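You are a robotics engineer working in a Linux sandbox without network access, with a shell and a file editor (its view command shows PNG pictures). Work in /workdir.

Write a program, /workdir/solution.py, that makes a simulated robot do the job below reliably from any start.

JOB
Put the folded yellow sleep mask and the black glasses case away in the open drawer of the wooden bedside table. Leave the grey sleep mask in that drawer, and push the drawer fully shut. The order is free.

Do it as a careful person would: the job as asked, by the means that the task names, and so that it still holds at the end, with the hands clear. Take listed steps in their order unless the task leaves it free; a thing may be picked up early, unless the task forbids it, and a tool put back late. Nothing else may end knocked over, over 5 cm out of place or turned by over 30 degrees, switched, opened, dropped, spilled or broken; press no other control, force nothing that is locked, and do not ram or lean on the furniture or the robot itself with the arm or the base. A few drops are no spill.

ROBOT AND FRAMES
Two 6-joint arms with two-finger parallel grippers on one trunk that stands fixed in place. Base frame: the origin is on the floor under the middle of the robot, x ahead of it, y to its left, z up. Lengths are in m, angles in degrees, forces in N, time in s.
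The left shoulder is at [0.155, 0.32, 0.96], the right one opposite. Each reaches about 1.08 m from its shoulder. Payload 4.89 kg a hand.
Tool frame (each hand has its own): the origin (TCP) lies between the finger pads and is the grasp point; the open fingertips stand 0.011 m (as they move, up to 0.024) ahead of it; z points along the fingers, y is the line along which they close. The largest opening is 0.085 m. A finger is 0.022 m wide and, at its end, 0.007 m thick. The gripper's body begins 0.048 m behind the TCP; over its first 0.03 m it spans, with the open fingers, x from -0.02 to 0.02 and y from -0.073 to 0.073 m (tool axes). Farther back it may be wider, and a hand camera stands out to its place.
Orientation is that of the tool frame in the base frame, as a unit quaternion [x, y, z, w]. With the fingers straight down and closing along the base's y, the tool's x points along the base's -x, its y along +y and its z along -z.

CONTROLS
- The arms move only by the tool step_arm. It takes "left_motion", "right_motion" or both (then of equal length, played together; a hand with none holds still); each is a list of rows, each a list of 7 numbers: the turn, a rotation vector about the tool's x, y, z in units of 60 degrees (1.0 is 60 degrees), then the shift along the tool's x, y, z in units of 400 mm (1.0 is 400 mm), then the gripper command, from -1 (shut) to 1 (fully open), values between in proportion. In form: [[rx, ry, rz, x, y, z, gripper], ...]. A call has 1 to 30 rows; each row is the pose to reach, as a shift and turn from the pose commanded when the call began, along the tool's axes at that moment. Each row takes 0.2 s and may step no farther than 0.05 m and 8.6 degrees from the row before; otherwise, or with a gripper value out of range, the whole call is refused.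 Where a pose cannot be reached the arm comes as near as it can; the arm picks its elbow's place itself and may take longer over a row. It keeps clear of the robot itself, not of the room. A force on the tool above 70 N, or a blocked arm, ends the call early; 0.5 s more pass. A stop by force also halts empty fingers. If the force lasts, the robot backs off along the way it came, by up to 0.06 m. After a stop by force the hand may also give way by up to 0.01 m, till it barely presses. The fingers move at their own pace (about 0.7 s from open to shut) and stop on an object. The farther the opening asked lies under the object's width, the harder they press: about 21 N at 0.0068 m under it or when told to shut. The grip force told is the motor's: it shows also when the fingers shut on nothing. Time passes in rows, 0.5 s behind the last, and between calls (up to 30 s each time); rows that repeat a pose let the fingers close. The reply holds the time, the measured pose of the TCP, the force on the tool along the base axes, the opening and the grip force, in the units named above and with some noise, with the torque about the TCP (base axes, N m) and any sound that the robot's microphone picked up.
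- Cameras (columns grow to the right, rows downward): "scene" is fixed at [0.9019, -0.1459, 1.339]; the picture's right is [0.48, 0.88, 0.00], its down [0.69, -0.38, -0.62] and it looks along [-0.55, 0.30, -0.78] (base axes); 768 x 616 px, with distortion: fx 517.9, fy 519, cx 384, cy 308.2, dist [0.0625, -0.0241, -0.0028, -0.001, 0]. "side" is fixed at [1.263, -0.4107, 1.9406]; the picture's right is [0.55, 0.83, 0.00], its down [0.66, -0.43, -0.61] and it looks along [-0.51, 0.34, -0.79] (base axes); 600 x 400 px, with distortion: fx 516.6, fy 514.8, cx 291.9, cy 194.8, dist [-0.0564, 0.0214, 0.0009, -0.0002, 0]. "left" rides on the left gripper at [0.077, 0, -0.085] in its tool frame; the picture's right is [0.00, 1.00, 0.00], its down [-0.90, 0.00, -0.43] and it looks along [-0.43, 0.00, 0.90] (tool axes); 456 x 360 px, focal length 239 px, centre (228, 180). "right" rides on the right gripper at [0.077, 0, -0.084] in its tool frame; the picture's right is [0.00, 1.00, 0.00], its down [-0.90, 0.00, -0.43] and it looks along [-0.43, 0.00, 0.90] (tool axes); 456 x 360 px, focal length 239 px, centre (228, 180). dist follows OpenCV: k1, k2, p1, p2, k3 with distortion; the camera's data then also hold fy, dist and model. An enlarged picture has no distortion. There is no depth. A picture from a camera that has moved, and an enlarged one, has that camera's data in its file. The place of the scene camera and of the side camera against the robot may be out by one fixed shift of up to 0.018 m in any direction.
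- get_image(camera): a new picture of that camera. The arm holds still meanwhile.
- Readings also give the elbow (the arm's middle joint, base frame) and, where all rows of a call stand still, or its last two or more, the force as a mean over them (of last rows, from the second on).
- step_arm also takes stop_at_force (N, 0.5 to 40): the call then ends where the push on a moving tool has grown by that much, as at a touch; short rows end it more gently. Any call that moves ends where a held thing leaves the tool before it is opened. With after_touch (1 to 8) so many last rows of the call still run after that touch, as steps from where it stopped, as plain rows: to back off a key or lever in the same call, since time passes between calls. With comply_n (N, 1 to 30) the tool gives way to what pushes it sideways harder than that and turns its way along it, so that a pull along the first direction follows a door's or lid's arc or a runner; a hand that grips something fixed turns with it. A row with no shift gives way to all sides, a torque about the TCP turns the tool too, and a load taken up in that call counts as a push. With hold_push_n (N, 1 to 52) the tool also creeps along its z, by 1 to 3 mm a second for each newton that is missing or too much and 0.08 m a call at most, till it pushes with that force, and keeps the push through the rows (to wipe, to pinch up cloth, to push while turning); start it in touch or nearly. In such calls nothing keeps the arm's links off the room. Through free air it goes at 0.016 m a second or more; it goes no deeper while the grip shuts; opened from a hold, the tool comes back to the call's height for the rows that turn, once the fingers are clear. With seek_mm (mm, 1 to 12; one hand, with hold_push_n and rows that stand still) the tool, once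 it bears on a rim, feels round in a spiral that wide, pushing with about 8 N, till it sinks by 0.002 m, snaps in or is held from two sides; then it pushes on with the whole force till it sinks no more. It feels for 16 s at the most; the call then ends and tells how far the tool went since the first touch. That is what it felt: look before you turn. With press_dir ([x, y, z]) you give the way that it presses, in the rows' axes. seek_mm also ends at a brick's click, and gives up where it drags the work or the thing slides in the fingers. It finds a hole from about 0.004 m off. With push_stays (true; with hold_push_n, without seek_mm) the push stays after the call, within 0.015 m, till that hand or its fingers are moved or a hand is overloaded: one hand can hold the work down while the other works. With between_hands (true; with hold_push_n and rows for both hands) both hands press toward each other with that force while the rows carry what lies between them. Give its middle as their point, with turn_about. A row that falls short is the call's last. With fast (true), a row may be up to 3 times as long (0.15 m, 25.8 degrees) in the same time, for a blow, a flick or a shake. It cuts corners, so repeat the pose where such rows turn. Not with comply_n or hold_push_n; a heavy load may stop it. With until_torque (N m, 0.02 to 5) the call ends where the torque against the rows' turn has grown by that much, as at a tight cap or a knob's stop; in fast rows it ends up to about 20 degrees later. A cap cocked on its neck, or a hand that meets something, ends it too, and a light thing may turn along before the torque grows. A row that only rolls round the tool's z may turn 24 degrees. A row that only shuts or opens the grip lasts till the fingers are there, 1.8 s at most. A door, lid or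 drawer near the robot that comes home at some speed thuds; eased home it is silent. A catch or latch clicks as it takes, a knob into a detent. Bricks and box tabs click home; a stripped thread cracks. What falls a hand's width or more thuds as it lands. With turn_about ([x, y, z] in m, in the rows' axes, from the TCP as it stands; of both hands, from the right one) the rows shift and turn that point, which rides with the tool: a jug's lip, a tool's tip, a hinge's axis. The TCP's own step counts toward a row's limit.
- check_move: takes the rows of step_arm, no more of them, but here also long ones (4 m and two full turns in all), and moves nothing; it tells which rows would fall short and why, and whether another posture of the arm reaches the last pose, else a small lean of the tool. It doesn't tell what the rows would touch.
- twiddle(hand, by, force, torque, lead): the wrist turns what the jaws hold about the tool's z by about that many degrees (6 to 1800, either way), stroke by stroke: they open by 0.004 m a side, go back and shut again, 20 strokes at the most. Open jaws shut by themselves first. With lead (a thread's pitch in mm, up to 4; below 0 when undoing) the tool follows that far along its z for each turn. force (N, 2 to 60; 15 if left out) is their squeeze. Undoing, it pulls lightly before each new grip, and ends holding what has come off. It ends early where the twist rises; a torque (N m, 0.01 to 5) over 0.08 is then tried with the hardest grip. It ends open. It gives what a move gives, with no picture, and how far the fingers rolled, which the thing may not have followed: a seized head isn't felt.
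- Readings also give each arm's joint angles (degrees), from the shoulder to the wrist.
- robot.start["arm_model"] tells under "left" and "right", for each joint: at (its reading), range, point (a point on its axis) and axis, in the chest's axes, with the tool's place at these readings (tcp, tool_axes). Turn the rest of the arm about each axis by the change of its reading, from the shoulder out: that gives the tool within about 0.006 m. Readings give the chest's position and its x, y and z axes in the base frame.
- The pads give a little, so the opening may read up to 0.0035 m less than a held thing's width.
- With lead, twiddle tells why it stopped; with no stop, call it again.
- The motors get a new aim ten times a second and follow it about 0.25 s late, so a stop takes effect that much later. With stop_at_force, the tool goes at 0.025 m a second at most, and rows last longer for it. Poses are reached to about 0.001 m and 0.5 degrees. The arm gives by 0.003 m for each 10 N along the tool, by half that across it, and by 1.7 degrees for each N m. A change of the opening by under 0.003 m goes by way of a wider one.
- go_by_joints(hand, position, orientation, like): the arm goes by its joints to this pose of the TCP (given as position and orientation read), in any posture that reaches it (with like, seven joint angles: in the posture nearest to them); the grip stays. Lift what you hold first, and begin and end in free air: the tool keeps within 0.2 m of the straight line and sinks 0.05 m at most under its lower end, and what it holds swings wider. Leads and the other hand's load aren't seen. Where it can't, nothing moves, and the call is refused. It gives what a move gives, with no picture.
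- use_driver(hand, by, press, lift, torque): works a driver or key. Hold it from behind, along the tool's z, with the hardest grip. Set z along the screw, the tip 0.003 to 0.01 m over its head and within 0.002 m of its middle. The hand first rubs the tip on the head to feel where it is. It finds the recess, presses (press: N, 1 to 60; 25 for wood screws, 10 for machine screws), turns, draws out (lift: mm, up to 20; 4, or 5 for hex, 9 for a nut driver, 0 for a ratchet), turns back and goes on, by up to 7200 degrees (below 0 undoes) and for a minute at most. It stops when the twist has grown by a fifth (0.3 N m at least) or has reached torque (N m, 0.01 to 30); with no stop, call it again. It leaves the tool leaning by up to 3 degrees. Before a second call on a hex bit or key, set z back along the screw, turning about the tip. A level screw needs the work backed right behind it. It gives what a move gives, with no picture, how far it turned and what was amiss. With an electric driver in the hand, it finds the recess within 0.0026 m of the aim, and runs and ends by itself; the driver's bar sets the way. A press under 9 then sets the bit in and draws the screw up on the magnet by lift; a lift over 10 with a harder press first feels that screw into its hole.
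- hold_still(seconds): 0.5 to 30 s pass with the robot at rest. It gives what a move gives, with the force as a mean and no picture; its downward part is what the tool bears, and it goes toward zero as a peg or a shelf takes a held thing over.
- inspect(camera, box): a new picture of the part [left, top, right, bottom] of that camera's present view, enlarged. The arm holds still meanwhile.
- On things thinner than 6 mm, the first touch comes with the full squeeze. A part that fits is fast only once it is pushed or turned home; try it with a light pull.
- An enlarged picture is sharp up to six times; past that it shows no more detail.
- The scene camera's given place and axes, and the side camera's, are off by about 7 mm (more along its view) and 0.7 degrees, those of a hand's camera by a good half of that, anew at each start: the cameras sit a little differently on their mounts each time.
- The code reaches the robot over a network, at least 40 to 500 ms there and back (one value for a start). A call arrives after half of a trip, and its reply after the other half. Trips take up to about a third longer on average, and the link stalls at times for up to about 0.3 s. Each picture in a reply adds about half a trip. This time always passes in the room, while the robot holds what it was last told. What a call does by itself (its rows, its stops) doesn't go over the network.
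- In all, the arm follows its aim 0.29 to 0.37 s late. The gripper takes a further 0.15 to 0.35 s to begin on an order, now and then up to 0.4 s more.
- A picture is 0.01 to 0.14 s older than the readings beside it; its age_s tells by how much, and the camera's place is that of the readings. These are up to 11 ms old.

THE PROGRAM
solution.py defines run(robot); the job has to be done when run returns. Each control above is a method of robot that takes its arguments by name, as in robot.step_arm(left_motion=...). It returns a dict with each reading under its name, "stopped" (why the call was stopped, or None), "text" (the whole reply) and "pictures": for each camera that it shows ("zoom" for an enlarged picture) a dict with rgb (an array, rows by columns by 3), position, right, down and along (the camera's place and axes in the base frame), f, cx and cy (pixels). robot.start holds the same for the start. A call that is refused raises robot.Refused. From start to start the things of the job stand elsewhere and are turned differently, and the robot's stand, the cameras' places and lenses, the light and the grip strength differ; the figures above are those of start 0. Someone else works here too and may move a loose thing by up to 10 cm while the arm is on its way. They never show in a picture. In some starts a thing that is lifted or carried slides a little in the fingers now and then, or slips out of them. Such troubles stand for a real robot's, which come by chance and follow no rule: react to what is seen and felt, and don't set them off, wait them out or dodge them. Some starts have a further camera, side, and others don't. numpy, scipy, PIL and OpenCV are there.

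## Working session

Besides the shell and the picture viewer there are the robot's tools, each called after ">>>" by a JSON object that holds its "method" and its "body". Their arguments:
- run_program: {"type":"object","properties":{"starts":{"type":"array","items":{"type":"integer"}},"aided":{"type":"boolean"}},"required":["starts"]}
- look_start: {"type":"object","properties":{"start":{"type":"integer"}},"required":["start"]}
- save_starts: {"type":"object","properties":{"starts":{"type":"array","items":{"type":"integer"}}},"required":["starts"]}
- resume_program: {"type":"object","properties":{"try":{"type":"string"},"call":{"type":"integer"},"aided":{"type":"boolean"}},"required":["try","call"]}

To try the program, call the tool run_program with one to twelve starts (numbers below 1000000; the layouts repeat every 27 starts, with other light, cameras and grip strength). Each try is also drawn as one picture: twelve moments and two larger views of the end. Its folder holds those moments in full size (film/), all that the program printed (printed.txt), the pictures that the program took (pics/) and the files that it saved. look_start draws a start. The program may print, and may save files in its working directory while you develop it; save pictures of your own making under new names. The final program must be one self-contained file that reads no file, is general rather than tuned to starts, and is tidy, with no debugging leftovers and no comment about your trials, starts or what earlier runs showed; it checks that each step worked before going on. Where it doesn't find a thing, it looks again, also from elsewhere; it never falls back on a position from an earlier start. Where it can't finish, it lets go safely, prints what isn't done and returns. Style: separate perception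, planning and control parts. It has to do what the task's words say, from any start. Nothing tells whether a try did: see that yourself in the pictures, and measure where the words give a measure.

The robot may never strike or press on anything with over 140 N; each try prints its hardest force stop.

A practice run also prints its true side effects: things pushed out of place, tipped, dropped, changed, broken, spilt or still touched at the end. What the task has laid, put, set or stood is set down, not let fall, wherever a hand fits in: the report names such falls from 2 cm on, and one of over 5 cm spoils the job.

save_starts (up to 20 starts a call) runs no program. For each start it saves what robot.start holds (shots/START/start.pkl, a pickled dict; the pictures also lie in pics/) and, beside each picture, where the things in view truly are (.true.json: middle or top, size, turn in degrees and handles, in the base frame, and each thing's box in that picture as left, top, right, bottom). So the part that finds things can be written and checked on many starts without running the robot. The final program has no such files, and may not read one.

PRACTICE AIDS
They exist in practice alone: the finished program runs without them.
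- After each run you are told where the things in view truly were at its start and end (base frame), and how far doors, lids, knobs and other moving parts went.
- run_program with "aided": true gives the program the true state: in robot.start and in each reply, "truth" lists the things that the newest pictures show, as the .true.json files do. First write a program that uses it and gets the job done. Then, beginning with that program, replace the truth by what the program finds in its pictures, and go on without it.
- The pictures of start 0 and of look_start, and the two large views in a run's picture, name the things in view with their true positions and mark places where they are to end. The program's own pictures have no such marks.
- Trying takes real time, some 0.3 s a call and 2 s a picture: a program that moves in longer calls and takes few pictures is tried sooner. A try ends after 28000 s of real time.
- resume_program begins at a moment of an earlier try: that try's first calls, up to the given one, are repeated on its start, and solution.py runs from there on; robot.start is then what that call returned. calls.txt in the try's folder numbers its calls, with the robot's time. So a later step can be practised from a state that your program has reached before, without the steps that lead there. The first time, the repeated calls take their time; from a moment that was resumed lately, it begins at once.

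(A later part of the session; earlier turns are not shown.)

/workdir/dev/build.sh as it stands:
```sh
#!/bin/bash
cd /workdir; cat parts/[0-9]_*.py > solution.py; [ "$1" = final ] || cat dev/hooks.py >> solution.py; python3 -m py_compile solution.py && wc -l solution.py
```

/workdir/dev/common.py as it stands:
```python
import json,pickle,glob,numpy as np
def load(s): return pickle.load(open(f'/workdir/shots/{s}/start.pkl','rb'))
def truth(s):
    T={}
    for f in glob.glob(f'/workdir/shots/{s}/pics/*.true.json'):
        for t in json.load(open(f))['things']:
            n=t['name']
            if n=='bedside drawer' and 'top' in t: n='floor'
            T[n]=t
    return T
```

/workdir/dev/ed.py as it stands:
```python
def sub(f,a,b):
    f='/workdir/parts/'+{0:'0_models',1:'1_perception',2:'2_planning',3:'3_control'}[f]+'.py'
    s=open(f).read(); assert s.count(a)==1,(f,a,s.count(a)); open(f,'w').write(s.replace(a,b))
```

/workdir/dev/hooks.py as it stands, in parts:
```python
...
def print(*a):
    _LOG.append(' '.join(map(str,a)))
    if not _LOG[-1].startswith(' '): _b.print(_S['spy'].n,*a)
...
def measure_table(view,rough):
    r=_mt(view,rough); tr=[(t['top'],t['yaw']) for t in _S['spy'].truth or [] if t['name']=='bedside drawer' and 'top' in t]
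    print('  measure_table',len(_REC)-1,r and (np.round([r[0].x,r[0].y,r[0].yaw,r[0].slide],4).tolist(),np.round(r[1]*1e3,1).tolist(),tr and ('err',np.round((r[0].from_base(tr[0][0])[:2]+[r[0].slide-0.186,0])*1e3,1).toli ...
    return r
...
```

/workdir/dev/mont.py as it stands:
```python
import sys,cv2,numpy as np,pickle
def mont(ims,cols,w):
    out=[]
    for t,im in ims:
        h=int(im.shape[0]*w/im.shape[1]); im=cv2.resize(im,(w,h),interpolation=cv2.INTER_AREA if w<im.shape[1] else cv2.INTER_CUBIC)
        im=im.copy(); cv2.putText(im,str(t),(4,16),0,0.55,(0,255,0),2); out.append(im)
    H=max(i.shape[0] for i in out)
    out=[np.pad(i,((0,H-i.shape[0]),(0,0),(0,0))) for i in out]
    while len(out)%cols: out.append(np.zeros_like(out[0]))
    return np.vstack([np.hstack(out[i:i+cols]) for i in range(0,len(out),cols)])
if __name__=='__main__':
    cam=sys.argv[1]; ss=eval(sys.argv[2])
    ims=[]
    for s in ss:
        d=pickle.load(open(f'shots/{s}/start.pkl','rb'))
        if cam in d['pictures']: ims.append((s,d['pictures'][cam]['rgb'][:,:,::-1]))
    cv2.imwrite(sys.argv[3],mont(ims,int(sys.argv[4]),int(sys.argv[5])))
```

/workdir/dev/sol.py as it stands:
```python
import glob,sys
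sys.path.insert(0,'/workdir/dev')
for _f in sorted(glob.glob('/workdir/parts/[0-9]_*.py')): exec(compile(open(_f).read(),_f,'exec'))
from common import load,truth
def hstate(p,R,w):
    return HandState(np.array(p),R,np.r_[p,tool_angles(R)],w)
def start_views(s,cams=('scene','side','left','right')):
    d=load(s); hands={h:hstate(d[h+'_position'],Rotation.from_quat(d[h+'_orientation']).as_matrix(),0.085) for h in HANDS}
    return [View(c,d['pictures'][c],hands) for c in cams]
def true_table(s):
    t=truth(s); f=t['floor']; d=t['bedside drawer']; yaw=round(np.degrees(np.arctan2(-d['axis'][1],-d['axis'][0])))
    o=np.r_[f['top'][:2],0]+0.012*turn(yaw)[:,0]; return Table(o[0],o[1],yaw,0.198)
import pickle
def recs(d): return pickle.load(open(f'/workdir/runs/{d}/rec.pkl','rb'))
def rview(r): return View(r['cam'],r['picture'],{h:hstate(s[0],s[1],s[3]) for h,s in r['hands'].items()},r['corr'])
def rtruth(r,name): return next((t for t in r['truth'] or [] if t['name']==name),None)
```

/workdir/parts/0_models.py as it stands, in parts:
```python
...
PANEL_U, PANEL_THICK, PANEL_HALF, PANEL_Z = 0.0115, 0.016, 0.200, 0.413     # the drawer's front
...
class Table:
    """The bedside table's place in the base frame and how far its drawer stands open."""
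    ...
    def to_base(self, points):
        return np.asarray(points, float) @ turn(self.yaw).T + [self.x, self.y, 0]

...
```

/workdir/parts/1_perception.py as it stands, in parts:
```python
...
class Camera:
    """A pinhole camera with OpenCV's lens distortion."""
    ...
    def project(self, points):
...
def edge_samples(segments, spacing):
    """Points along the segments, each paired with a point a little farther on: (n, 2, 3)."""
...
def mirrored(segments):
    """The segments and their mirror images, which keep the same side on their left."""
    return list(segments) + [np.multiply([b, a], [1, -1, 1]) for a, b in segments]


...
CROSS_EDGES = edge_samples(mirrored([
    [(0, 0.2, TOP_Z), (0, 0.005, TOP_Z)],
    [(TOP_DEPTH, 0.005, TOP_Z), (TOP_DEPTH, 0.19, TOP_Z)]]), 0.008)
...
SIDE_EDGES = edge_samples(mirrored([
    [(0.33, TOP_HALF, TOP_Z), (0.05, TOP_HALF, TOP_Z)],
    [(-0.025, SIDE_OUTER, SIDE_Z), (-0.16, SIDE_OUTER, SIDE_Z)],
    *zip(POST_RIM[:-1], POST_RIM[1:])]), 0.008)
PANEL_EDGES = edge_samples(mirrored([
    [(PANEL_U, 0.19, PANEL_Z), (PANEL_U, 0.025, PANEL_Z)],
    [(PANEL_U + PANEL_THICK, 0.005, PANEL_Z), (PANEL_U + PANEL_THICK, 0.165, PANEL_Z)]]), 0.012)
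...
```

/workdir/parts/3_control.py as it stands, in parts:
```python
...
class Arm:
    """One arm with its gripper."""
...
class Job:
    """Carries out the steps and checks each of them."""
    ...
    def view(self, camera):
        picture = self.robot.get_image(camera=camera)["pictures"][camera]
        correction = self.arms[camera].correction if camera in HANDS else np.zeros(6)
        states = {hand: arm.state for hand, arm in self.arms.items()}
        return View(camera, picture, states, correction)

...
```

```bash
cd /workdir; cat >> dev/hooks.py <<'EOF'
_cl=Arm.check_load
def _c(self):
    _S['job'].view(self.hand); _cl(self)
Arm.check_load=_c
_lg=Job.let_go
def _l(self,arm):
    self.view(arm.hand); _lg(self,arm)
Job.let_go=_l
EOF
dev/build.sh
```

```text
1468 solution.py
```

>>> {"method": "run_program", "body": {"starts": [30,31,32,33,34,35,36,37,38,39,40,41], "aided": true}}

```text
start 30: the program ran to its end; ended at 289 s after 88 calls; force stops 0; side effects: none; picture: runs/040_start30/film.png
truly, at the start (base frame, m): yellow sleep mask middle [0.506, -0.169, 0.498]; bedside drawer top [0.476, 0.329, 0.307], turned -45.0 degrees; glasses case middle [0.691, 0.504, 0.493], turned 121.0 degrees; bedside drawer middle [0.458, 0.311, 0.338], slid to 0.198 (shut 0.0, open 0.27)
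truly, at the end (base frame, m): yellow sleep mask middle [0.627, 0.471, 0.315]; glasses case middle [0.632, 0.367, 0.327], turned 8.0 degrees; bedside drawer middle [0.598, 0.451, 0.338], slid to -0.0 (shut 0.0, open 0.27); grey sleep mask middle [0.499, 0.458, 0.315]
truly, parts that move: bedside drawer slides from 0 (shut) to 270 (open) mm: 198 at the start, -0 to 259.8 on the way, -0 at the end
sounds []
88 cpu 65 s

start 31: the program ran to its end; ended at 315 s after 102 calls; force stops 0; side effects: none; picture: runs/040_start31/film.png
truly, at the start (base frame, m): yellow sleep mask middle [0.576, -0.311, 0.498]; bedside drawer top [0.547, 0.188, 0.307], turned -45.0 degrees; glasses case middle [0.661, 0.197, 0.493], turned -67.0 degrees; bedside drawer middle [0.529, 0.17, 0.338], slid to 0.198 (shut 0.0, open 0.27)
truly, at the end (base frame, m): yellow sleep mask middle [0.704, 0.328, 0.315]; glasses case middle [0.707, 0.218, 0.327], turned -174.0 degrees; bedside drawer middle [0.669, 0.31, 0.338], slid to -0.0 (shut 0.0, open 0.27); grey sleep mask middle [0.57, 0.316, 0.315]
truly, parts that move: bedside drawer slides from 0 (shut) to 270 (open) mm: 198 at the start, -0 to 260.4 on the way, -0 at the end
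sounds []
102 cpu 82 s

start 32: the program ran to its end; ended at 274 s after 89 calls; force stops 0; side effects: none; picture: runs/040_start32/film.png
truly, at the start (base frame, m): yellow sleep mask middle [0.506, -0.169, 0.498]; bedside drawer top [0.476, 0.329, 0.307], turned -45.0 degrees; glasses case middle [0.613, 0.41, 0.493], turned -123.0 degrees; bedside drawer middle [0.458, 0.311, 0.338], slid to 0.198 (shut 0.0, open 0.27)
truly, at the end (base frame, m): yellow sleep mask middle [0.631, 0.472, 0.315]; glasses case middle [0.629, 0.367, 0.327], turned 8.0 degrees; bedside drawer middle [0.598, 0.451, 0.338], slid to 0.0 (shut 0.0, open 0.27); grey sleep mask middle [0.499, 0.458, 0.315]
truly, parts that move: bedside drawer slides from 0 (shut) to 270 (open) mm: 198 at the start, -0 to 261.6 on the way, 0 at the end
sounds []
89 cpu 69 s

start 33: the program ran to its end; ended at 273 s after 90 calls; force stops 0; side effects: none; picture: runs/040_start33/film.png
truly, at the start (base frame, m): yellow sleep mask middle [0.338, -0.277, 0.498]; bedside drawer top [0.67, 0.096, 0.307], turned -90.0 degrees; glasses case middle [0.882, -0.01, 0.493], turned -123.0 degrees; bedside drawer middle [0.644, 0.096, 0.338], slid to 0.198 (shut 0.0, open 0.27)
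truly, at the end (base frame, m): yellow sleep mask middle [0.876, 0.079, 0.315]; glasses case middle [0.802, 0.014, 0.327], turned -38.0 degrees; bedside drawer middle [0.842, 0.096, 0.338], slid to -0.0 (shut 0.0, open 0.27); grey sleep mask middle [0.776, 0.171, 0.315]
truly, parts that move: bedside drawer slides from 0 (shut) to 270 (open) mm: 198 at the start, -0 to 260.1 on the way, -0 at the end
sounds []
90 cpu 67 s

start 34: the program ran to its end; ended at 295 s after 92 calls; force stops 0; side effects: none; picture: runs/040_start34/film.png
truly, at the start (base frame, m): yellow sleep mask middle [0.506, -0.169, 0.498]; bedside drawer top [0.476, 0.329, 0.307], turned -45.0 degrees; glasses case middle [0.516, 0.611, 0.493], turned -12.0 degrees; bedside drawer middle [0.458, 0.311, 0.338], slid to 0.198 (shut 0.0, open 0.27)
truly, at the end (base frame, m): yellow sleep mask middle [0.632, 0.47, 0.315]; glasses case middle [0.633, 0.365, 0.327], turned -170.0 degrees; bedside drawer middle [0.598, 0.451, 0.338], slid to 0.0 (shut 0.0, open 0.27); grey sleep mask middle [0.499, 0.458, 0.315]
truly, parts that move: bedside drawer slides from 0 (shut) to 270 (open) mm: 198 at the start, -0 to 260.8 on the way, 0 at the end
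sounds []
92 cpu 66 s

start 35: the program ran to its end; ended at 454 s after 134 calls; force stops 0; side effects: none; picture: runs/040_start35/film.png
truly, at the start (base frame, m): yellow sleep mask middle [0.506, -0.24, 0.498]; bedside drawer top [0.476, 0.258, 0.307], turned -45.0 degrees; glasses case middle [0.559, 0.472, 0.493], turned 71.0 degrees; bedside drawer middle [0.458, 0.24, 0.338], slid to 0.198 (shut 0.0, open 0.27); grey sleep mask middle [0.359, 0.247, 0.315]
truly, at the end (base frame, m): yellow sleep mask middle [0.634, 0.26, 0.315]; glasses case middle [0.62, 0.365, 0.327], turned 25.0 degrees; bedside drawer middle [0.598, 0.38, 0.338], slid to -0.0 (shut 0.0, open 0.27); grey sleep mask middle [0.499, 0.387, 0.315]
truly, parts that move: bedside drawer slides from 0 (shut) to 270 (open) mm: 198 at the start, -0 to 261.1 on the way, -0 at the end
69 Setback: the drawer has no room for the yellow sleep mask.
111 Setback: the fingers met something at the drawer's front.
119 Setback: the fingers met something at the drawer's front.
sounds []
134 cpu 124 s

start 36: the program ran to its end; ended at 292 s after 92 calls; force stops 0; side effects: none; picture: runs/040_start36/film.png
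truly, at the start (base frame, m): yellow sleep mask middle [0.576, -0.24, 0.498]; bedside drawer top [0.547, 0.258, 0.307], turned -45.0 degrees; glasses case middle [0.831, 0.389, 0.493], turned -179.0 degrees; bedside drawer middle [0.529, 0.24, 0.338], slid to 0.198 (shut 0.0, open 0.27)
truly, at the end (base frame, m): yellow sleep mask middle [0.701, 0.398, 0.315]; glasses case middle [0.696, 0.283, 0.327], turned 171.0 degrees; bedside drawer middle [0.669, 0.38, 0.338], slid to 0.0 (shut 0.0, open 0.27); grey sleep mask middle [0.57, 0.387, 0.315]
truly, parts that move: bedside drawer slides from 0 (shut) to 270 (open) mm: 198 at the start, -0 to 263.3 on the way, 0 at the end
sounds []
92 cpu 67 s

start 37: the program ran to its end; ended at 281 s after 89 calls; force stops 0; side effects: none; picture: runs/040_start37/film.png
truly, at the start (base frame, m): yellow sleep mask middle [0.506, -0.169, 0.498]; bedside drawer top [0.476, 0.329, 0.307], turned -45.0 degrees; glasses case middle [0.474, 0.477, 0.493], turned -172.0 degrees; bedside drawer middle [0.458, 0.311, 0.338], slid to 0.198 (shut 0.0, open 0.27)
truly, at the end (base frame, m): yellow sleep mask middle [0.643, 0.463, 0.315]; glasses case middle [0.631, 0.36, 0.327], turned 8.0 degrees; bedside drawer middle [0.598, 0.451, 0.338], slid to 0.0 (shut 0.0, open 0.27); grey sleep mask middle [0.499, 0.458, 0.315]
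truly, parts that move: bedside drawer slides from 0 (shut) to 270 (open) mm: 198 at the start, -0 to 259.8 on the way, 0 at the end
sounds []
89 cpu 68 s

start 38: the program ran to its end; ended at 272 s after 89 calls; force stops 0; side effects: none; picture: runs/040_start38/film.png
truly, at the start (base frame, m): yellow sleep mask middle [0.506, -0.169, 0.498]; bedside drawer top [0.476, 0.329, 0.307], turned -45.0 degrees; glasses case middle [0.519, 0.39, 0.493], turned 163.0 degrees; bedside drawer middle [0.458, 0.311, 0.338], slid to 0.198 (shut 0.0, open 0.27)
truly, at the end (base frame, m): yellow sleep mask middle [0.642, 0.463, 0.315]; glasses case middle [0.634, 0.354, 0.327], turned 10.0 degrees; bedside drawer middle [0.598, 0.451, 0.338], slid to 0.0 (shut 0.0, open 0.27); grey sleep mask middle [0.499, 0.458, 0.315]
truly, parts that move: bedside drawer slides from 0 (shut) to 270 (open) mm: 198 at the start, -0 to 261.8 on the way, 0 at the end
sounds ['[87] thud']
89 cpu 65 s

start 39: the program ran to its end; ended at 280 s after 88 calls; force stops 0; side effects: none; picture: runs/040_start39/film.png
truly, at the start (base frame, m): yellow sleep mask middle [0.435, -0.169, 0.498]; bedside drawer top [0.406, 0.329, 0.307], turned -45.0 degrees; glasses case middle [0.565, 0.503, 0.493], turned 166.0 degrees; bedside drawer middle [0.387, 0.311, 0.338], slid to 0.198 (shut 0.0, open 0.27)
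truly, at the end (base frame, m): yellow sleep mask middle [0.563, 0.473, 0.315]; glasses case middle [0.558, 0.366, 0.327], turned 179.0 degrees; bedside drawer middle [0.527, 0.451, 0.338], slid to 0.0 (shut 0.0, open 0.27); grey sleep mask middle [0.428, 0.458, 0.315]
truly, parts that move: bedside drawer slides from 0 (shut) to 270 (open) mm: 198 at the start, -0 to 263 on the way, 0 at the end
sounds []
88 cpu 67 s

start 40: the program ran to its end; ended at 298 s after 99 calls; force stops 0; side effects: none; picture: runs/040_start40/film.png
truly, at the start (base frame, m): yellow sleep mask middle [0.506, -0.24, 0.498]; bedside drawer top [0.476, 0.259, 0.307], turned -45.0 degrees; glasses case middle [0.53, 0.55, 0.493], turned -16.0 degrees; bedside drawer middle [0.458, 0.24, 0.338], slid to 0.198 (shut 0.0, open 0.27); grey sleep mask middle [0.359, 0.247, 0.315]
truly, at the end (base frame, m): yellow sleep mask middle [0.64, 0.389, 0.315]; glasses case middle [0.633, 0.278, 0.327], turned -170.0 degrees; bedside drawer middle [0.598, 0.38, 0.338], slid to -0.0 (shut 0.0, open 0.27); grey sleep mask middle [0.499, 0.387, 0.315]
truly, parts that move: bedside drawer slides from 0 (shut) to 270 (open) mm: 198 at the start, -0 to 257.6 on the way, -0 at the end
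25 Setback: the right arm fell short of its aim.
sounds ['[98] thud']
99 cpu 71 s

start 41: the program ran to its end; ended at 271 s after 90 calls; force stops 0; side effects: none; picture: runs/040_start41/film.png
truly, at the start (base frame, m): yellow sleep mask middle [0.506, -0.24, 0.498]; bedside drawer top [0.476, 0.258, 0.307], turned -45.0 degrees; glasses case middle [0.506, 0.393, 0.493], turned 140.0 degrees; bedside drawer middle [0.458, 0.24, 0.338], slid to 0.198 (shut 0.0, open 0.27)
truly, at the end (base frame, m): yellow sleep mask middle [0.638, 0.39, 0.315]; glasses case middle [0.635, 0.287, 0.327], turned -170.0 degrees; bedside drawer middle [0.598, 0.38, 0.338], slid to 0.0 (shut 0.0, open 0.27); grey sleep mask middle [0.499, 0.387, 0.315]
truly, parts that move: bedside drawer slides from 0 (shut) to 270 (open) mm: 198 at the start, -0 to 259.3 on the way, 0 at the end
sounds ['[88] thud']
90 cpu 69 s
```

```bash
cd /workdir; cut -c1-190 runs/040_start35/log.txt | sed -n 1,200p | grep -v "^  find .* 0\.[345]" | sed -n 22,160p
```

```text
  loop -1.0
   [29] 98.0 l n=5  T=[0.2016, 0.0873, 0.5388] w=0.0852 g=0.2 F=[0.3, 0.4, 0.0]  
  measure_case [0.2008, 0.0918, 0.4725, 27.2709, 0.0]
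  loop -1.0
   [31] 100.5 l n=3  T=[0.2027, 0.0875, 0.5388] w=0.0852 g=0.1 F=[0.1, -0.4, -1.0]  
   [32] 104.6 l n=16 {'stop': 4} T=[0.2048, 0.0892, 0.4996] w=0.0852 g=0.1 F=[-0.9, 0.6, -0.4]  
  measure_case [0.2012, 0.0917, 0.4725, 26.6721, 0.0]
  loop -1.0
   [34] 109.2 l n=10  T=[0.2046, 0.0893, 0.5011] w=0.0695 g=28.1 F=[-0.3, 0.0, 3.6]  
   [35] 111.0 l n=4  T=[0.2047, 0.0892, 0.5011] w=0.0695 g=28.0 F=[-1.0, 0.0, 3.2]  
   [36] 113.3 l n=7  T=[0.2041, 0.0886, 0.5435] w=0.0695 g=28.2 F=[-0.3, 0.3, -1.0]  
  in hand 14 ([4.1, 4.3, 8.5], np.float64(-1.8), 1)
   [38] 118.7 l n=17  T=[-0.0938, -0.0298, 0.5433] w=0.0695 g=28.0 F=[0.2, -0.7, -0.3]  
  in hand 15 ([3.4, 4.0, 8.3], np.float64(-1.8), 1)
   [40] 124.3 l n=21 {'stop': 4} T=[-0.0936, -0.0301, 0.439] w=0.0695 g=27.3 F=[0.5, -0.1, -0.9]  
   [41] 129.4 l n=21 {'stop': 4} T=[-0.0925, -0.0312, 0.3456] w=0.0695 g=27.8 F=[0.4, 1.1, -1.3]  
   [42] 132.3 l n=13 {'stop': 3} T=[-0.0938, -0.0296, 0.3351] w=0.0695 g=27.4 F=[-0.1, -0.1, 1.3] stopped in row 10 (left hand): touch; the commande 
  in hand 16 ([3.5, 3.7, 8.1], np.float64(-2.3), 1)
   [44] 134.9 l n=4  T=[-0.0938, -0.0296, 0.3351] w=0.0804 g=0.1 F=[-0.3, -0.3, 0.5]  
   [45] 139.2 l n=17 {'stop': 12} T=[-0.0923, -0.0296, 0.4185] w=0.0804 g=0.1 F=[0.3, -0.2, 0.9]  
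   [46] 143.5 l n=17 {'stop': 12} T=[-0.0931, -0.031, 0.492] w=0.0804 g=0.1 F=[0.4, 0.6, -0.1]  
   [47] 145.4 l n=5  T=[-0.0924, -0.0303, 0.5808] w=0.0804 g=0.0 F=[-0.8, 0.2, -0.2]  
   [48] 148.1 l n=9  T=[-0.0159, 0.0001, 0.6695] w=0.0804 g=0.1 F=[-0.3, 0.0, 0.0]  
   [49] 150.2 l n=4  T=[-0.0159, -0.0, 0.6695] w=0.0854 g=0.1 F=[0.5, -0.1, 0.1]  
  measure_table 17 ([0.4844, 0.266, 45.5255, 0.259], [0.8, 3.1, 3.4, -0.9, 1.4, 2.8], ('err', [-0.9, 1.0]))
  measure_case [-0.1005, -0.0263, 0.307, 153.8828, 0.0]
   [55] 175.4 l n=21  T=[0.1251, 0.6274, 0.8789] w=0.0854 g=0.1 F=[-0.7, 0.5, -0.2]  
   [56] 179.4 r n=14  T=[-0.3023, -0.2383, 0.7639] w=0.0850 g=0.1 F=[-0.3, 0.2, 0.1]  
   [57] 182.9 r n=13  T=[-0.0001, 0.001, 0.6765] w=0.0850 g=0.1 F=[0.0, 0.3, 0.5]  
  measure_table 22 ([0.4833, 0.2668, 45.2855, 0.2177], [1.6, 4.7, 4.4, -1.3, -1.0, 0.6], ('err', [-41.9, -0.7]))
  measure_case [-0.101, -0.0257, 0.307, 154.1087, 0.0]
   [59] 196.8 r n=17  T=[-0.1854, -0.2078, 0.6313] w=0.0850 g=0.0 F=[0.8, 0.5, 0.3]  
   [60] 200.9 r n=16  T=[-0.3359, -0.3709, 0.5939] w=0.0850 g=0.1 F=[-0.4, 0.3, 0.4]  
   [62] 204.7 r n=5  T=[-0.3333, -0.3761, 0.5457] w=0.0850 g=0.1 F=[0.4, 0.1, 0.1]  
   [64] 208.8 r n=6  T=[-0.3287, -0.3782, 0.5228] w=0.0850 g=0.0 F=[0.0, 0.9, 0.1]  
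   [65] 211.9 r n=18 {'stop': 3} T=[-0.3272, -0.3796, 0.5072] w=0.0850 g=0.3 F=[0.4, 0.4, 1.7] stopped in row 11 (right hand): touch; the command 
   [67] 220.3 r n=24 {'hold': 4} T=[-0.3285, -0.3789, 0.5197] w=0.0167 g=2.9 F=[0.1, -0.1, 4.4]  
   [68] 222.4 r n=6  T=[-0.3297, -0.3789, 0.5534] w=0.0167 g=2.1 F=[-0.2, -0.2, -1.6]  
  in hand 26 ([-18.2, -0.6, 10.0], False, None)
Setback: the drawer has no room for the yellow sleep mask.
   [70] 224.4 r n=3  T=[-0.33, -0.3788, 0.5792] w=0.0167 g=1.7 F=[0.9, 0.5, 0.2]  
   [71] 225.9 r n=3  T=[-0.3286, -0.3784, 0.5704] w=0.0167 g=2.1 F=[-0.8, -0.5, -0.2]  
   [72] 228.8 r n=10 {'stop': 4} T=[-0.3276, -0.3789, 0.5318] w=0.0167 g=1.8 F=[0.0, -0.2, -0.2]  
   [73] 231.9 r n=13 {'stop': 3} T=[-0.3283, -0.3797, 0.5204] w=0.0167 g=1.9 F=[0.2, -0.4, 2.7] stopped in row 11 (right hand): touch; the command 
  in hand 27 ([-18.5, -0.5, 8.0], False, None)
   [75] 236.5 r n=9  T=[-0.3284, -0.3795, 0.5198] w=0.0700 g=0.1 F=[-0.3, -0.5, -0.2]  
   [76] 238.4 r n=5  T=[-0.3278, -0.3792, 0.5795] w=0.0700 g=0.1 F=[-0.2, -0.3, 0.2]  
   [77] 240.5 r n=4  T=[-0.3278, -0.3792, 0.5795] w=0.0852 g=0.0 F=[0.2, 1.2, -0.3]  
   [78] 242.0 r n=3  T=[-0.3287, -0.3795, 0.5802] w=0.0852 g=0.1 F=[0.3, 0.5, 0.2]  
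   [79] 246.2 r n=16  T=[-0.0681, -0.0303, 0.6847] w=0.0852 g=0.1 F=[-0.1, -0.1, 0.4]  
  measure_table 28 ([0.4857, 0.2676, 45.2028, 0.2605], [1.6, 4.5, 3.8, -0.6, 0.8, 1.5], ('err', [-1.3, 0.4]))
  measure_case [-0.1022, -0.0249, 0.307, 155.0973, 0.0]
   [85] 276.7 r n=12  T=[-0.2156, -0.2322, 0.6353] w=0.0852 g=0.1 F=[-0.4, 0.0, 0.3]  
   [86] 279.8 r n=11  T=[-0.3198, -0.3809, 0.5977] w=0.0852 g=0.1 F=[-0.2, 0.3, 0.2]  
   [88] 284.3 r n=5  T=[-0.3353, -0.3767, 0.5455] w=0.0852 g=0.0 F=[0.3, 0.5, -0.2]  
   [90] 289.1 r n=6  T=[-0.3352, -0.3766, 0.5236] w=0.0852 g=0.1 F=[-0.2, 0.2, 0.8]  
   [91] 292.3 r n=18 {'stop': 3} T=[-0.3347, -0.3774, 0.5065] w=0.0852 g=0.1 F=[0.1, 0.6, 1.8] stopped in row 12 (right hand): touch; the command 
   [93] 301.0 r n=24 {'hold': 4} T=[-0.3347, -0.3773, 0.519] w=0.0167 g=3.4 F=[1.0, 0.8, 4.4]  
   [94] 303.1 r n=6  T=[-0.3358, -0.3769, 0.5526] w=0.0167 g=1.8 F=[0.1, 0.3, -0.7]  
  in hand 36 ([12.0, -0.7, 9.6], False, None)
   [96] 308.2 r n=18  T=[-0.1552, -0.0999, 0.5437] w=0.0163 g=1.3 F=[-0.3, 0.3, 0.3]  
  in hand 37 ([11.1, -1.0, 9.7], False, None)
   [98] 313.8 r n=21 {'stop': 4} T=[-0.1541, -0.0999, 0.4394] w=0.0163 g=1.5 F=[0.4, 0.1, 0.7]  
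   [99] 318.8 r n=20 {'stop': 4} T=[-0.1555, -0.1007, 0.3504] w=0.0163 g=1.8 F=[0.1, -0.2, 0.2]  
   [100] 322.3 r n=13 {'stop': 3} T=[-0.155, -0.0999, 0.3369] w=0.0163 g=0.9 F=[-0.3, 1.1, 2.3]  
  in hand 38 ([11.3, -1.9, 8.9], False, None)
   [102] 326.9 r n=9  T=[-0.1551, -0.1, 0.3363] w=0.0710 g=0.1 F=[-0.1, 0.2, 0.0]  
   [103] 331.2 r n=17 {'stop': 12} T=[-0.1551, -0.0998, 0.4179] w=0.0710 g=0.1 F=[0.5, 1.0, -0.2]  
   [104] 335.6 r n=17 {'stop': 12} T=[-0.1542, -0.1004, 0.491] w=0.0710 g=0.0 F=[0.2, -0.3, 0.0]  
   [105] 337.5 r n=5  T=[-0.1544, -0.0997, 0.5817] w=0.0710 g=0.0 F=[0.1, 0.0, -0.4]  
   [106] 340.9 r n=12  T=[-0.0018, -0.0015, 0.6755] w=0.0710 g=0.0 F=[-0.2, 0.9, 0.0]  
   [107] 343.1 r n=4  T=[-0.0018, -0.0016, 0.6755] w=0.0853 g=0.0 F=[0.1, -0.1, 0.2]  
  measure_table 39 ([0.4831, 0.2669, 45.2509, 0.2177], [1.4, 4.6, 4.4, -1.2, -0.9, 1.2], ('err', [-41.8, -0.9]))
  measure_case [-0.1015, -0.0287, 0.307, 157.7801, 0.0]
   [109] 356.4 r n=4  T=[0.0006, -0.003, 0.6755] w=0.0000 g=16.3 F=[-0.3, 0.4, 0.3]  
   [110] 360.1 r n=14  T=[-0.2363, -0.0609, 0.4585] w=0.0000 g=17.5 F=[-0.1, -0.1, -0.2]  
   [111] 362.3 r n=12 {'stop': 5} T=[-0.236, -0.0606, 0.4375] w=0.0000 g=20.2 F=[0.2, 0.0, 0.3] stopped in row 7 (right hand): touch; the commande 
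Setback: the fingers met something at the drawer's front.
   [112] 365.8 r n=13 {'stop': 12} T=[-0.2366, -0.0605, 0.4925] w=0.0000 g=16.3 F=[-0.2, 0.0, 0.6]  
   [113] 367.7 r n=5  T=[-0.2357, -0.062, 0.58] w=0.0000 g=16.4 F=[-0.4, -0.4, -0.3]  
   [114] 371.1 r n=12  T=[0.04, 0.0011, 0.6784] w=0.0000 g=16.7 F=[0.8, 0.8, 0.2]  
   [115] 373.8 r n=4  T=[0.04, 0.001, 0.6784] w=0.0850 g=0.1 F=[0.2, 0.8, -0.2]  
  measure_table 40 ([0.4842, 0.2677, 45.328, 0.2105], [1.7, 4.7, 3.9, -2.2, -0.2, 0.7], ('err', [-50.4, -0.6]))
  measure_case [-0.1051, -0.0271, 0.307, 157.5178, 0.0]
   [117] 385.8 r n=4  T=[0.0386, 0.0012, 0.6784] w=0.0000 g=24.0 F=[0.0, 0.2, 0.7]  
   [118] 389.7 r n=15  T=[-0.23, -0.0611, 0.4591] w=0.0000 g=23.9 F=[-0.1, 0.3, -0.1]  
   [119] 392.0 r n=12 {'stop': 5} T=[-0.2297, -0.059, 0.4367] w=0.0000 g=20.3 F=[0.1, -0.7, 0.4] stopped in row 7 (right hand): touch; the commande 
Setback: the fingers met something at the drawer's front.
   [120] 395.6 r n=14 {'stop': 12} T=[-0.2312, -0.0593, 0.4919] w=0.0000 g=24.7 F=[0.6, 0.1, -0.1]  
   [121] 397.6 r n=5  T=[-0.2298, -0.0602, 0.5804] w=0.0000 g=24.6 F=[0.6, 0.7, 0.0]  
   [122] 401.4 r n=14  T=[-0.148, -0.0162, 0.6429] w=0.0000 g=24.1 F=[-1.0, 0.5, -0.3]  
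   [123] 405.0 r n=14  T=[-0.0779, 0.0199, 0.6937] w=0.0000 g=23.9 F=[0.6, -0.6, 0.4]  
   [124] 407.7 r n=4  T=[-0.0779, 0.0199, 0.6937] w=0.0854 g=0.0 F=[0.3, -0.1, -0.3]  
  measure_table 41 ([0.4861, 0.2672, 45.2772, 0.261], [1.5, 4.3, 3.9, -1.8, 0.7, 1.5], ('err', [-0.8, 1.1]))
  measure_case [-0.1018, -0.0274, 0.307, 154.1745, 0.0]
   [126] 419.1 r n=4  T=[-0.0789, 0.0216, 0.6937] w=0.0000 g=25.0 F=[0.1, -0.7, 0.1]  
   [127] 423.2 r n=16  T=[-0.204, -0.0291, 0.6241] w=0.0000 g=24.0 F=[0.1, -0.1, 0.1]  
   [128] 427.1 r n=15  T=[-0.2795, -0.0611, 0.4604] w=0.0000 g=24.1 F=[0.3, 0.2, -0.3]  
   [129] 430.6 r n=13 {'stop': 5} T=[-0.2807, -0.0592, 0.4113] w=0.0000 g=24.1 F=[0.5, -0.3, 0.9]  
   [130] 435.6 r n=20 {'stop': 20} T=[-0.1962, -0.0599, 0.4092] w=0.0000 g=22.7 F=[-1.0, -3.8, 0.4]  
   [131] 440.3 r n=19 {'stop': 20} T=[-0.1042, -0.0594, 0.4091] w=0.0000 g=20.0 F=[-1.8, -3.0, -0.6]  
   [132] 445.0 r n=19 {'stop': 20} T=[-0.0231, -0.0592, 0.4097] w=0.0000 g=20.6 F=[-1.9, -1.4, 0.0]  
   [133] 450.5 r n=22 {'stop': 10} T=[-0.012, -0.0595, 0.4109] w=0.0000 g=20.2 F=[-1.5, -1.0, -0.2] stopped in row 22 (right hand): touch; the command 
   [134] 454.0 r n=13  T=[-0.0459, -0.0607, 0.5797] w=0.0000 g=24.0 F=[0.7, -0.5, 0.3]  
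```

```bash
cd /workdir; cut -c1-190 runs/040_start40/log.txt | sed -n 1,50p | grep -v "^  find"
```

```text
   [5] 10.3 l n=18  T=[0.129, 0.6292, 0.8787] w=0.0852 g=0.0 F=[-0.4, 0.4, 0.2]  
   [6] 14.8 r n=18  T=[-0.0744, -0.1362, 0.7228] w=0.0851 g=0.0 F=[0.8, -0.6, 0.7]  
   [7] 18.9 r n=17  T=[-0.0754, 0.0187, 0.695] w=0.0851 g=0.0 F=[-0.7, 0.1, 0.1]  
  measure_table 4 ([0.4867, 0.2681, 44.6384, 0.1983], [2.4, -1.2, 0.3, -0.5, -0.2, -1.3], ('err', [-1.8, 1.1]))
   [9] 28.6 r n=4  T=[-0.087, 0.0171, 0.695] w=0.0000 g=34.0 F=[-0.5, 0.0, 0.4]  
   [10] 32.6 r n=16  T=[-0.1181, -0.0286, 0.6226] w=0.0000 g=34.6 F=[-0.6, 0.3, -0.7]  
   [11] 36.4 r n=15  T=[-0.1361, -0.0604, 0.4604] w=0.0000 g=34.4 F=[0.4, 0.3, -1.3]  
   [12] 39.8 r n=13 {'stop': 5} T=[-0.1394, -0.0579, 0.41] w=0.0000 g=34.2 F=[0.4, 0.2, 0.2]  
   [13] 43.6 r n=15 {'stop': 12} T=[-0.1811, -0.0593, 0.4106] w=0.0000 g=34.6 F=[1.6, 3.4, 0.6]  
   [14] 47.2 r n=14 {'stop': 12} T=[-0.2143, -0.0605, 0.4096] w=0.0000 g=35.0 F=[3.1, 3.3, 0.2]  
   [15] 50.5 r n=13  T=[-0.1871, -0.0625, 0.5783] w=0.0000 g=34.5 F=[0.6, 0.6, -0.3]  
   [16] 53.4 r n=10  T=[-0.0001, 0.0014, 0.6798] w=0.0000 g=34.5 F=[-0.4, 0.5, 0.3]  
   [17] 56.0 r n=4  T=[-0.0001, 0.0015, 0.6797] w=0.0848 g=0.0 F=[0.5, -0.5, -0.3]  
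  measure_table 5 ([0.4833, 0.2643, 44.7764, 0.257], [2.6, -1.3, 0.5, -1.1, -1.1, -1.9], ('err', [2.0, 0.5]))
   [23] 71.3 r n=18  T=[-0.2526, -0.3195, 0.8752] w=0.0848 g=0.1 F=[0.6, 0.3, 0.6]  
   [24] 75.5 r n=17  T=[-0.4339, -0.3713, 0.8751] w=0.0848 g=0.0 F=[-0.7, 0.5, 1.0]  
   [25] 79.7 r n=17  T=[-0.9459, -0.5303, 0.8719] w=0.0848 g=0.2 F=[-0.3, 0.2, -0.4]  
Setback: the right arm fell short of its aim.
   [26] 81.3 r n=4  T=[-0.9459, -0.5303, 0.8719] w=0.0848 g=0.1 F=[-0.3, -0.3, 0.2]  
   [27] 82.7 r n=3  T=[-0.9459, -0.5303, 0.8719] w=0.0848 g=0.0 F=[-0.5, 0.7, 0.4]  
   [32] 87.9 r n=3  T=[-0.9415, -0.5321, 0.8813] w=0.0848 g=0.1 F=[-0.2, -1.4, 0.0]  
   [33] 93.0 l n=21  T=[-0.0137, -0.0009, 0.6648] w=0.0852 g=0.1 F=[0.9, -0.4, -1.0]  
  measure_table 14 ([0.4831, 0.265, 45.3394, 0.2564], [-0.0, 0.1, -1.2, -1.3, 1.0, 1.9], ('err', [1.0, 0.5]))
   [35] 105.3 l n=14  T=[0.2312, 0.1321, 0.5927] w=0.0852 g=0.0 F=[0.8, 0.0, 0.3]  
  measure_case [0.2351, 0.1657, 0.4725, 117.7041, 0.0]
  loop 1.0
   [37] 107.5 l n=3  T=[0.2312, 0.1321, 0.5928] w=0.0852 g=0.1 F=[0.2, 0.3, -0.3]  
   [38] 110.5 l n=5  T=[0.2296, 0.1638, 0.5885] w=0.0852 g=0.0 F=[-0.1, 0.2, 0.0]  
  measure_case [0.2352, 0.1646, 0.4725, 117.9115, 0.0]
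  loop 1.0
   [40] 113.1 l n=5  T=[0.2306, 0.162, 0.541] w=0.0852 g=0.1 F=[0.0, 0.5, 0.1]  
  measure_case [0.2352, 0.1644, 0.4725, 117.6901, 0.0]
  loop 1.0
   [42] 115.2 l n=3  T=[0.2306, 0.162, 0.5378] w=0.0852 g=0.0 F=[-1.0, 0.8, 0.0]  
   [43] 119.0 l n=15 {'stop': 4} T=[0.2325, 0.1604, 0.4983] w=0.0852 g=0.0 F=[0.0, 0.1, 0.3]  
```

```bash
cd /workdir/dev; cat > t_slide.py <<'EOF'
from sol import *
from mont import mont
items=[]
for a in sys.argv[1:]:
    d,idx=a.split(':'); R=recs(d)
    for i in map(int,idx.split(',')):
        r=R[i]; v=rview(r); fit=measure_table(v,Table(*r['table'])); k=2
        im=cv2.resize(np.uint8(255*(v.picture['rgb'][...,::-1]/255)**0.7),None,fx=k,fy=k,interpolation=cv2.INTER_CUBIC)
        if fit:
            T=fit[0]; cam=Camera(v.picture,fit[1]); E=np.vstack([CROSS_EDGES,SIDE_EDGES,PANEL_EDGES-[T.slide,0,0]])
            for p in cam.project(T.to_base(E[:,0])): cv2.circle(im,tuple(np.int32(p*k)),1,(0,0,255),-1)
        items.append((d+':%d %s'%(i,fit and round(fit[0].slide,3)),im))
cv2.imwrite('m1.png',mont(items,2,800))
EOF
python3 t_slide.py 040_start35:22,28,40,17
```

```text
(no output)
```

View /workdir/dev/m1.png

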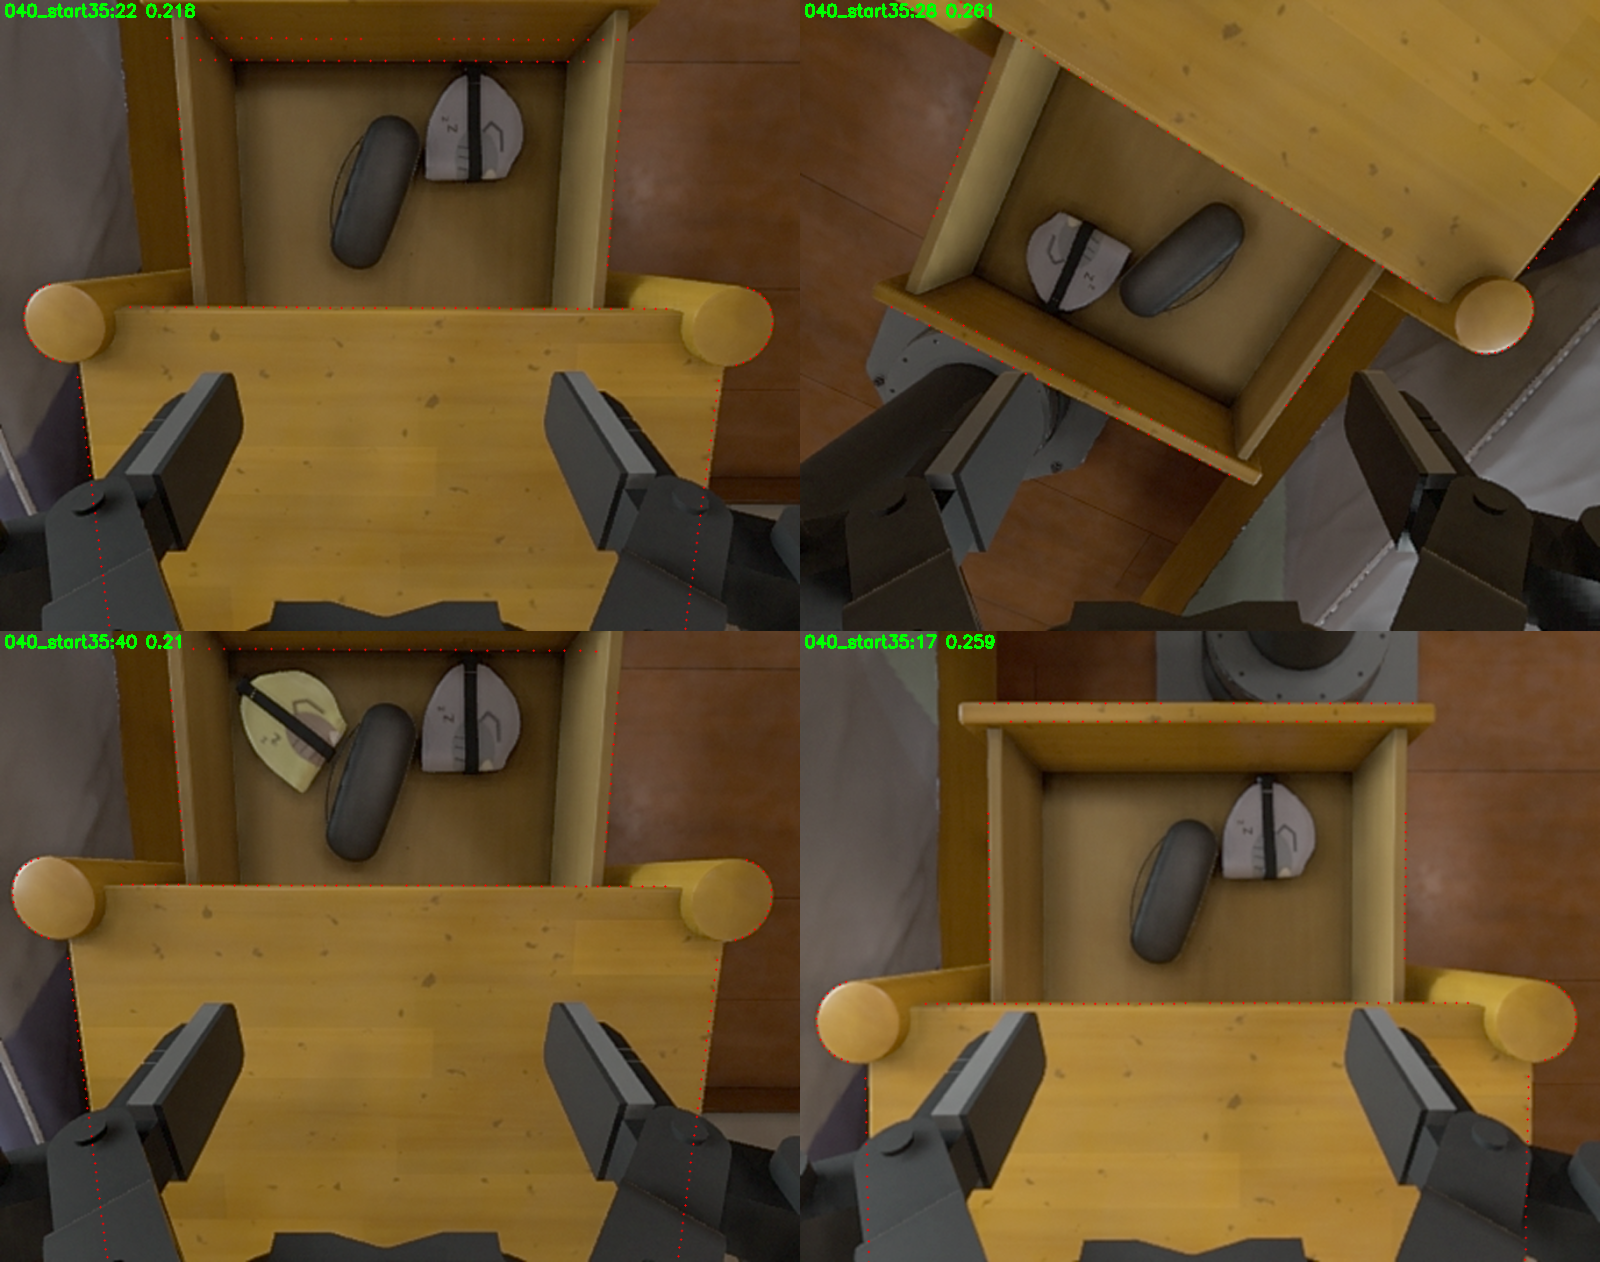

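```bash
cd /workdir/dev; cat t_look.py t_mt.py; python3 - <<'EOF'
from ed import sub
sub(1,'''PANEL_EDGES = edge_samples(mirrored([
    [(PANEL_U, 0.19, PANEL_Z), (PANEL_U, 0.025, PANEL_Z)],
    [(PANEL_U + PANEL_THICK, 0.005, PANEL_Z), (PANEL_U + PANEL_THICK, 0.165, PANEL_Z)]]), 0.012)
''','''OUTER_RIM = edge_samples(mirrored([[(PANEL_U, 0.19, PANEL_Z), (PANEL_U, 0.025, PANEL_Z)]]), 0.012)
INNER_RIM = edge_samples(mirrored([
    [(PANEL_U + PANEL_THICK, 0.005, PANEL_Z), (PANEL_U + PANEL_THICK, 0.165, PANEL_Z)]]), 0.012)
PANEL_EDGES = np.vstack([OUTER_RIM, INNER_RIM])
''')
sub(1,'''    parts = np.cumsum([len(CROSS_EDGES), len(SIDE_EDGES) // 2, len(SIDE_EDGES) // 2])
''','''    parts = np.cumsum([len(CROSS_EDGES), *[len(SIDE_EDGES) // 2] * 2, len(OUTER_RIM)])
    import builtins; builtins.AG=[(int(a.sum()),int(s.sum())) for a,s in zip(np.split(agrees, parts), np.split(in_sight, parts))]
''')
EOF
cat > t_ag.py <<'EOF'
from sol import *
import glob,os,builtins
for d in sorted(glob.glob('/workdir/runs/'+sys.argv[1])):
    d=os.path.basename(d)
    try: R=recs(d)
    except Exception: continue
    for i,r in enumerate(R):
        if r['caller']=='look_from':
            v=rview(r); fit=measure_table(v,Table(*r['table'])); A=builtins.AG
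            m=min(a/max(20,s) for a,s in A)
            if m<0.6 or not fit: print(d,i,r['cam'],fit and round(fit[0].slide,4),A)
EOF
python3 t_ag.py '040_*' & python3 t_ag.py '02[23]_*' > /tmp/o2; wait; cat /tmp/o2
```

```text
from sol import *
import time
for s in range(27):
    T=true_table(s); v=start_views(s,('left','right')); poses={'left':v[0].hand.pose,'right':v[1].hand.pose}; out=[]
    for slide in (0.198,0.26):
      T=T.with_slide(slide)
      for h in HANDS:
        o=HANDS[1-HANDS.index(h)]; P=Planner(T,dict(poses),{}); P.poses[o]=P.rest(o)
        rim=np.array([(u, v, z) for u, z in ((T.front - PANEL_THICK, PANEL_Z), (0, TOP_Z)) for v in (-TOP_HALF, TOP_HALF)])
        eye=np.array([min(T.front+.18,0),0,.78]); p=P.lookout(h,eye,rim)
        if p is None: out.append(h[0]+' none'); continue
        ang=p[3:]-[T.yaw,0,0]; l=(rim-eye)@tool_axes(ang)@CAMERA_AXES; t=l[:,:2]/l[:,2:]
        out.append('%s %4.0f %3.0f %3.0f m%5.2f'%(h[0],*ang,np.minimum(t-CLEAR_VIEW[0],CLEAR_VIEW[1]-t).min()))
    print('%2d'%s,' | '.join(out))
from sol import *
import time,os
rng=np.random.default_rng(0)
src=open('/workdir/parts/1_perception.py').read().replace("    for agreeing, seen in zip(","    global DBG; DBG=' '.join('%d/%d'%(a.sum(),b.sum()) for a,b in zip(np.split(agrees, parts), np.split(in_sight, parts)))\n    for agreeing, seen in zip(")
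exec(src)
for d in sorted(x for pat in sys.argv[1:] for x in glob.glob('/workdir/runs/'+pat)):
    if not os.path.exists(d+'/rec.pkl'): continue
    d=os.path.basename(d); s=int(d.split('start')[1]); T=true_table(s%27)
    for i,r in enumerate(recs(d)):
        if r['caller']!='look_from': continue
        v=rview(r); out=[]; t0=time.time()
        tr=rtruth(r,'bedside drawer')
        for k in range(2):
            e=[0,0,0] if k==0 else rng.choice([-1,1],3)*rng.uniform(.5,1,3)*[0.05,0.11,6]
            p=T.to_base([e[0],e[1],0]); f=measure_table(v,Table(p[0],p[1],T.yaw+e[2],0.2))
            if f is None: out.append('None '+DBG); continue
            t=f[0]; er=T.from_base([t.x,t.y,0])*1e3
            ef=(t.from_base(tr['top'])[:2]+[t.slide-0.186,0])*1e3 if tr and 'top' in tr else [np.nan]*2
            out.append('%5.1f %5.1f %4.1f'%(er[0],er[1],t.yaw-T.yaw)+(' front %5.1f %s'%(ef[0],DBG) if k==0 else ''))
        print(d,i,r['cam'][0],' | '.join(out),'%.1fs'%((time.time()-t0)/2),flush=True)
040_start30 4 right 0.2001 [(47, 48), (22, 37), (17, 17), (19, 28), (26, 26)]
040_start30 5 right 0.2622 [(25, 48), (9, 24), (17, 19), (20, 28), (26, 26)]
040_start30 17 left 0.2614 [(32, 48), (8, 17), (17, 17), (23, 28), (26, 26)]
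040_start30 28 left 0.2609 [(36, 40), (14, 35), (27, 35), (23, 28), (26, 26)]
040_start33 19 right 0.2577 [(21, 48), (17, 17), (17, 17), (28, 28), (26, 26)]
040_start35 5 right None [(40, 48), (32, 39), (33, 39), (0, 0), (24, 26)]
040_start35 22 right None [(42, 48), (33, 39), (33, 39), (1, 28), (20, 26)]
040_start35 39 right None [(40, 48), (32, 39), (33, 39), (1, 28), (21, 26)]
040_start35 40 right None [(43, 48), (33, 44), (38, 44), (0, 0), (19, 26)]
040_start36 5 right None [(40, 48), (33, 42), (42, 42), (0, 0), (25, 26)]
040_start37 5 right 0.2585 [(24, 48), (13, 22), (19, 19), (23, 28), (26, 26)]
040_start37 17 left 0.26 [(28, 48), (16, 17), (17, 17), (27, 28), (26, 26)]
040_start39 5 right None [(38, 48), (33, 41), (41, 41), (0, 3), (25, 26)]
040_start40 5 right None [(40, 48), (33, 42), (29, 42), (0, 0), (26, 26)]
040_start41 5 right None [(41, 48), (32, 42), (39, 41), (0, 0), (26, 26)]
022_start11 5 right 0.2634 [(24, 48), (13, 32), (21, 21), (22, 28), (26, 26)]
022_start11 17 left 0.2633 [(23, 48), (8, 17), (17, 17), (26, 28), (26, 26)]
022_start13 5 right None [(42, 48), (29, 42), (33, 40), (0, 0), (26, 26)]
022_start14 5 right None [(40, 48), (33, 44), (33, 42), (0, 0), (26, 26)]
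022_start15 4 right 0.1985 [(48, 48), (16, 42), (33, 40), (24, 28), (22, 26)]
022_start15 5 right 0.2584 [(37, 48), (17, 36), (33, 35), (22, 28), (25, 26)]
022_start15 10 left None [(22, 48), (3, 17), (17, 17), (23, 28), (26, 26)]
022_start15 11 left None [(43, 48), (6, 22), (32, 33), (20, 28), (26, 26)]
022_start15 12 left 0.261 [(45, 48), (14, 32), (23, 23), (22, 28), (26, 26)]
022_start15 19 left None [(28, 48), (3, 18), (17, 17), (23, 28), (26, 26)]
022_start15 20 left 0.2615 [(40, 48), (9, 26), (23, 33), (20, 28), (26, 26)]
022_start15 31 left 0.26 [(38, 48), (21, 36), (32, 36), (23, 28), (25, 26)]
022_start17 5 right None [(40, 48), (33, 42), (33, 42), (0, 0), (25, 26)]
023_start19 5 right None [(38, 48), (33, 43), (33, 41), (0, 0), (24, 26)]
023_start20 5 right None [(38, 48), (33, 42), (41, 41), (0, 0), (26, 26)]
023_start24 4 right 0.1994 [(43, 48), (22, 37), (17, 17), (19, 28), (26, 26)]
023_start24 5 right 0.2606 [(19, 47), (13, 24), (17, 17), (20, 28), (26, 26)]
023_start24 17 left None [(0, 0), (0, 0), (0, 0), (23, 28), (26, 26)]
023_start24 18 left 0.2605 [(40, 48), (7, 22), (27, 31), (23, 28), (26, 26)]
023_start25 4 right 0.1996 [(47, 48), (22, 37), (17, 17), (19, 28), (26, 26)]
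023_start25 5 right 0.2616 [(26, 46), (9, 23), (17, 17), (19, 28), (26, 26)]
023_start25 28 left 0.2592 [(45, 48), (20, 34), (31, 35), (23, 28), (25, 26)]
023_start28 5 right None [(40, 48), (33, 41), (33, 41), (0, 0), (26, 26)]
```

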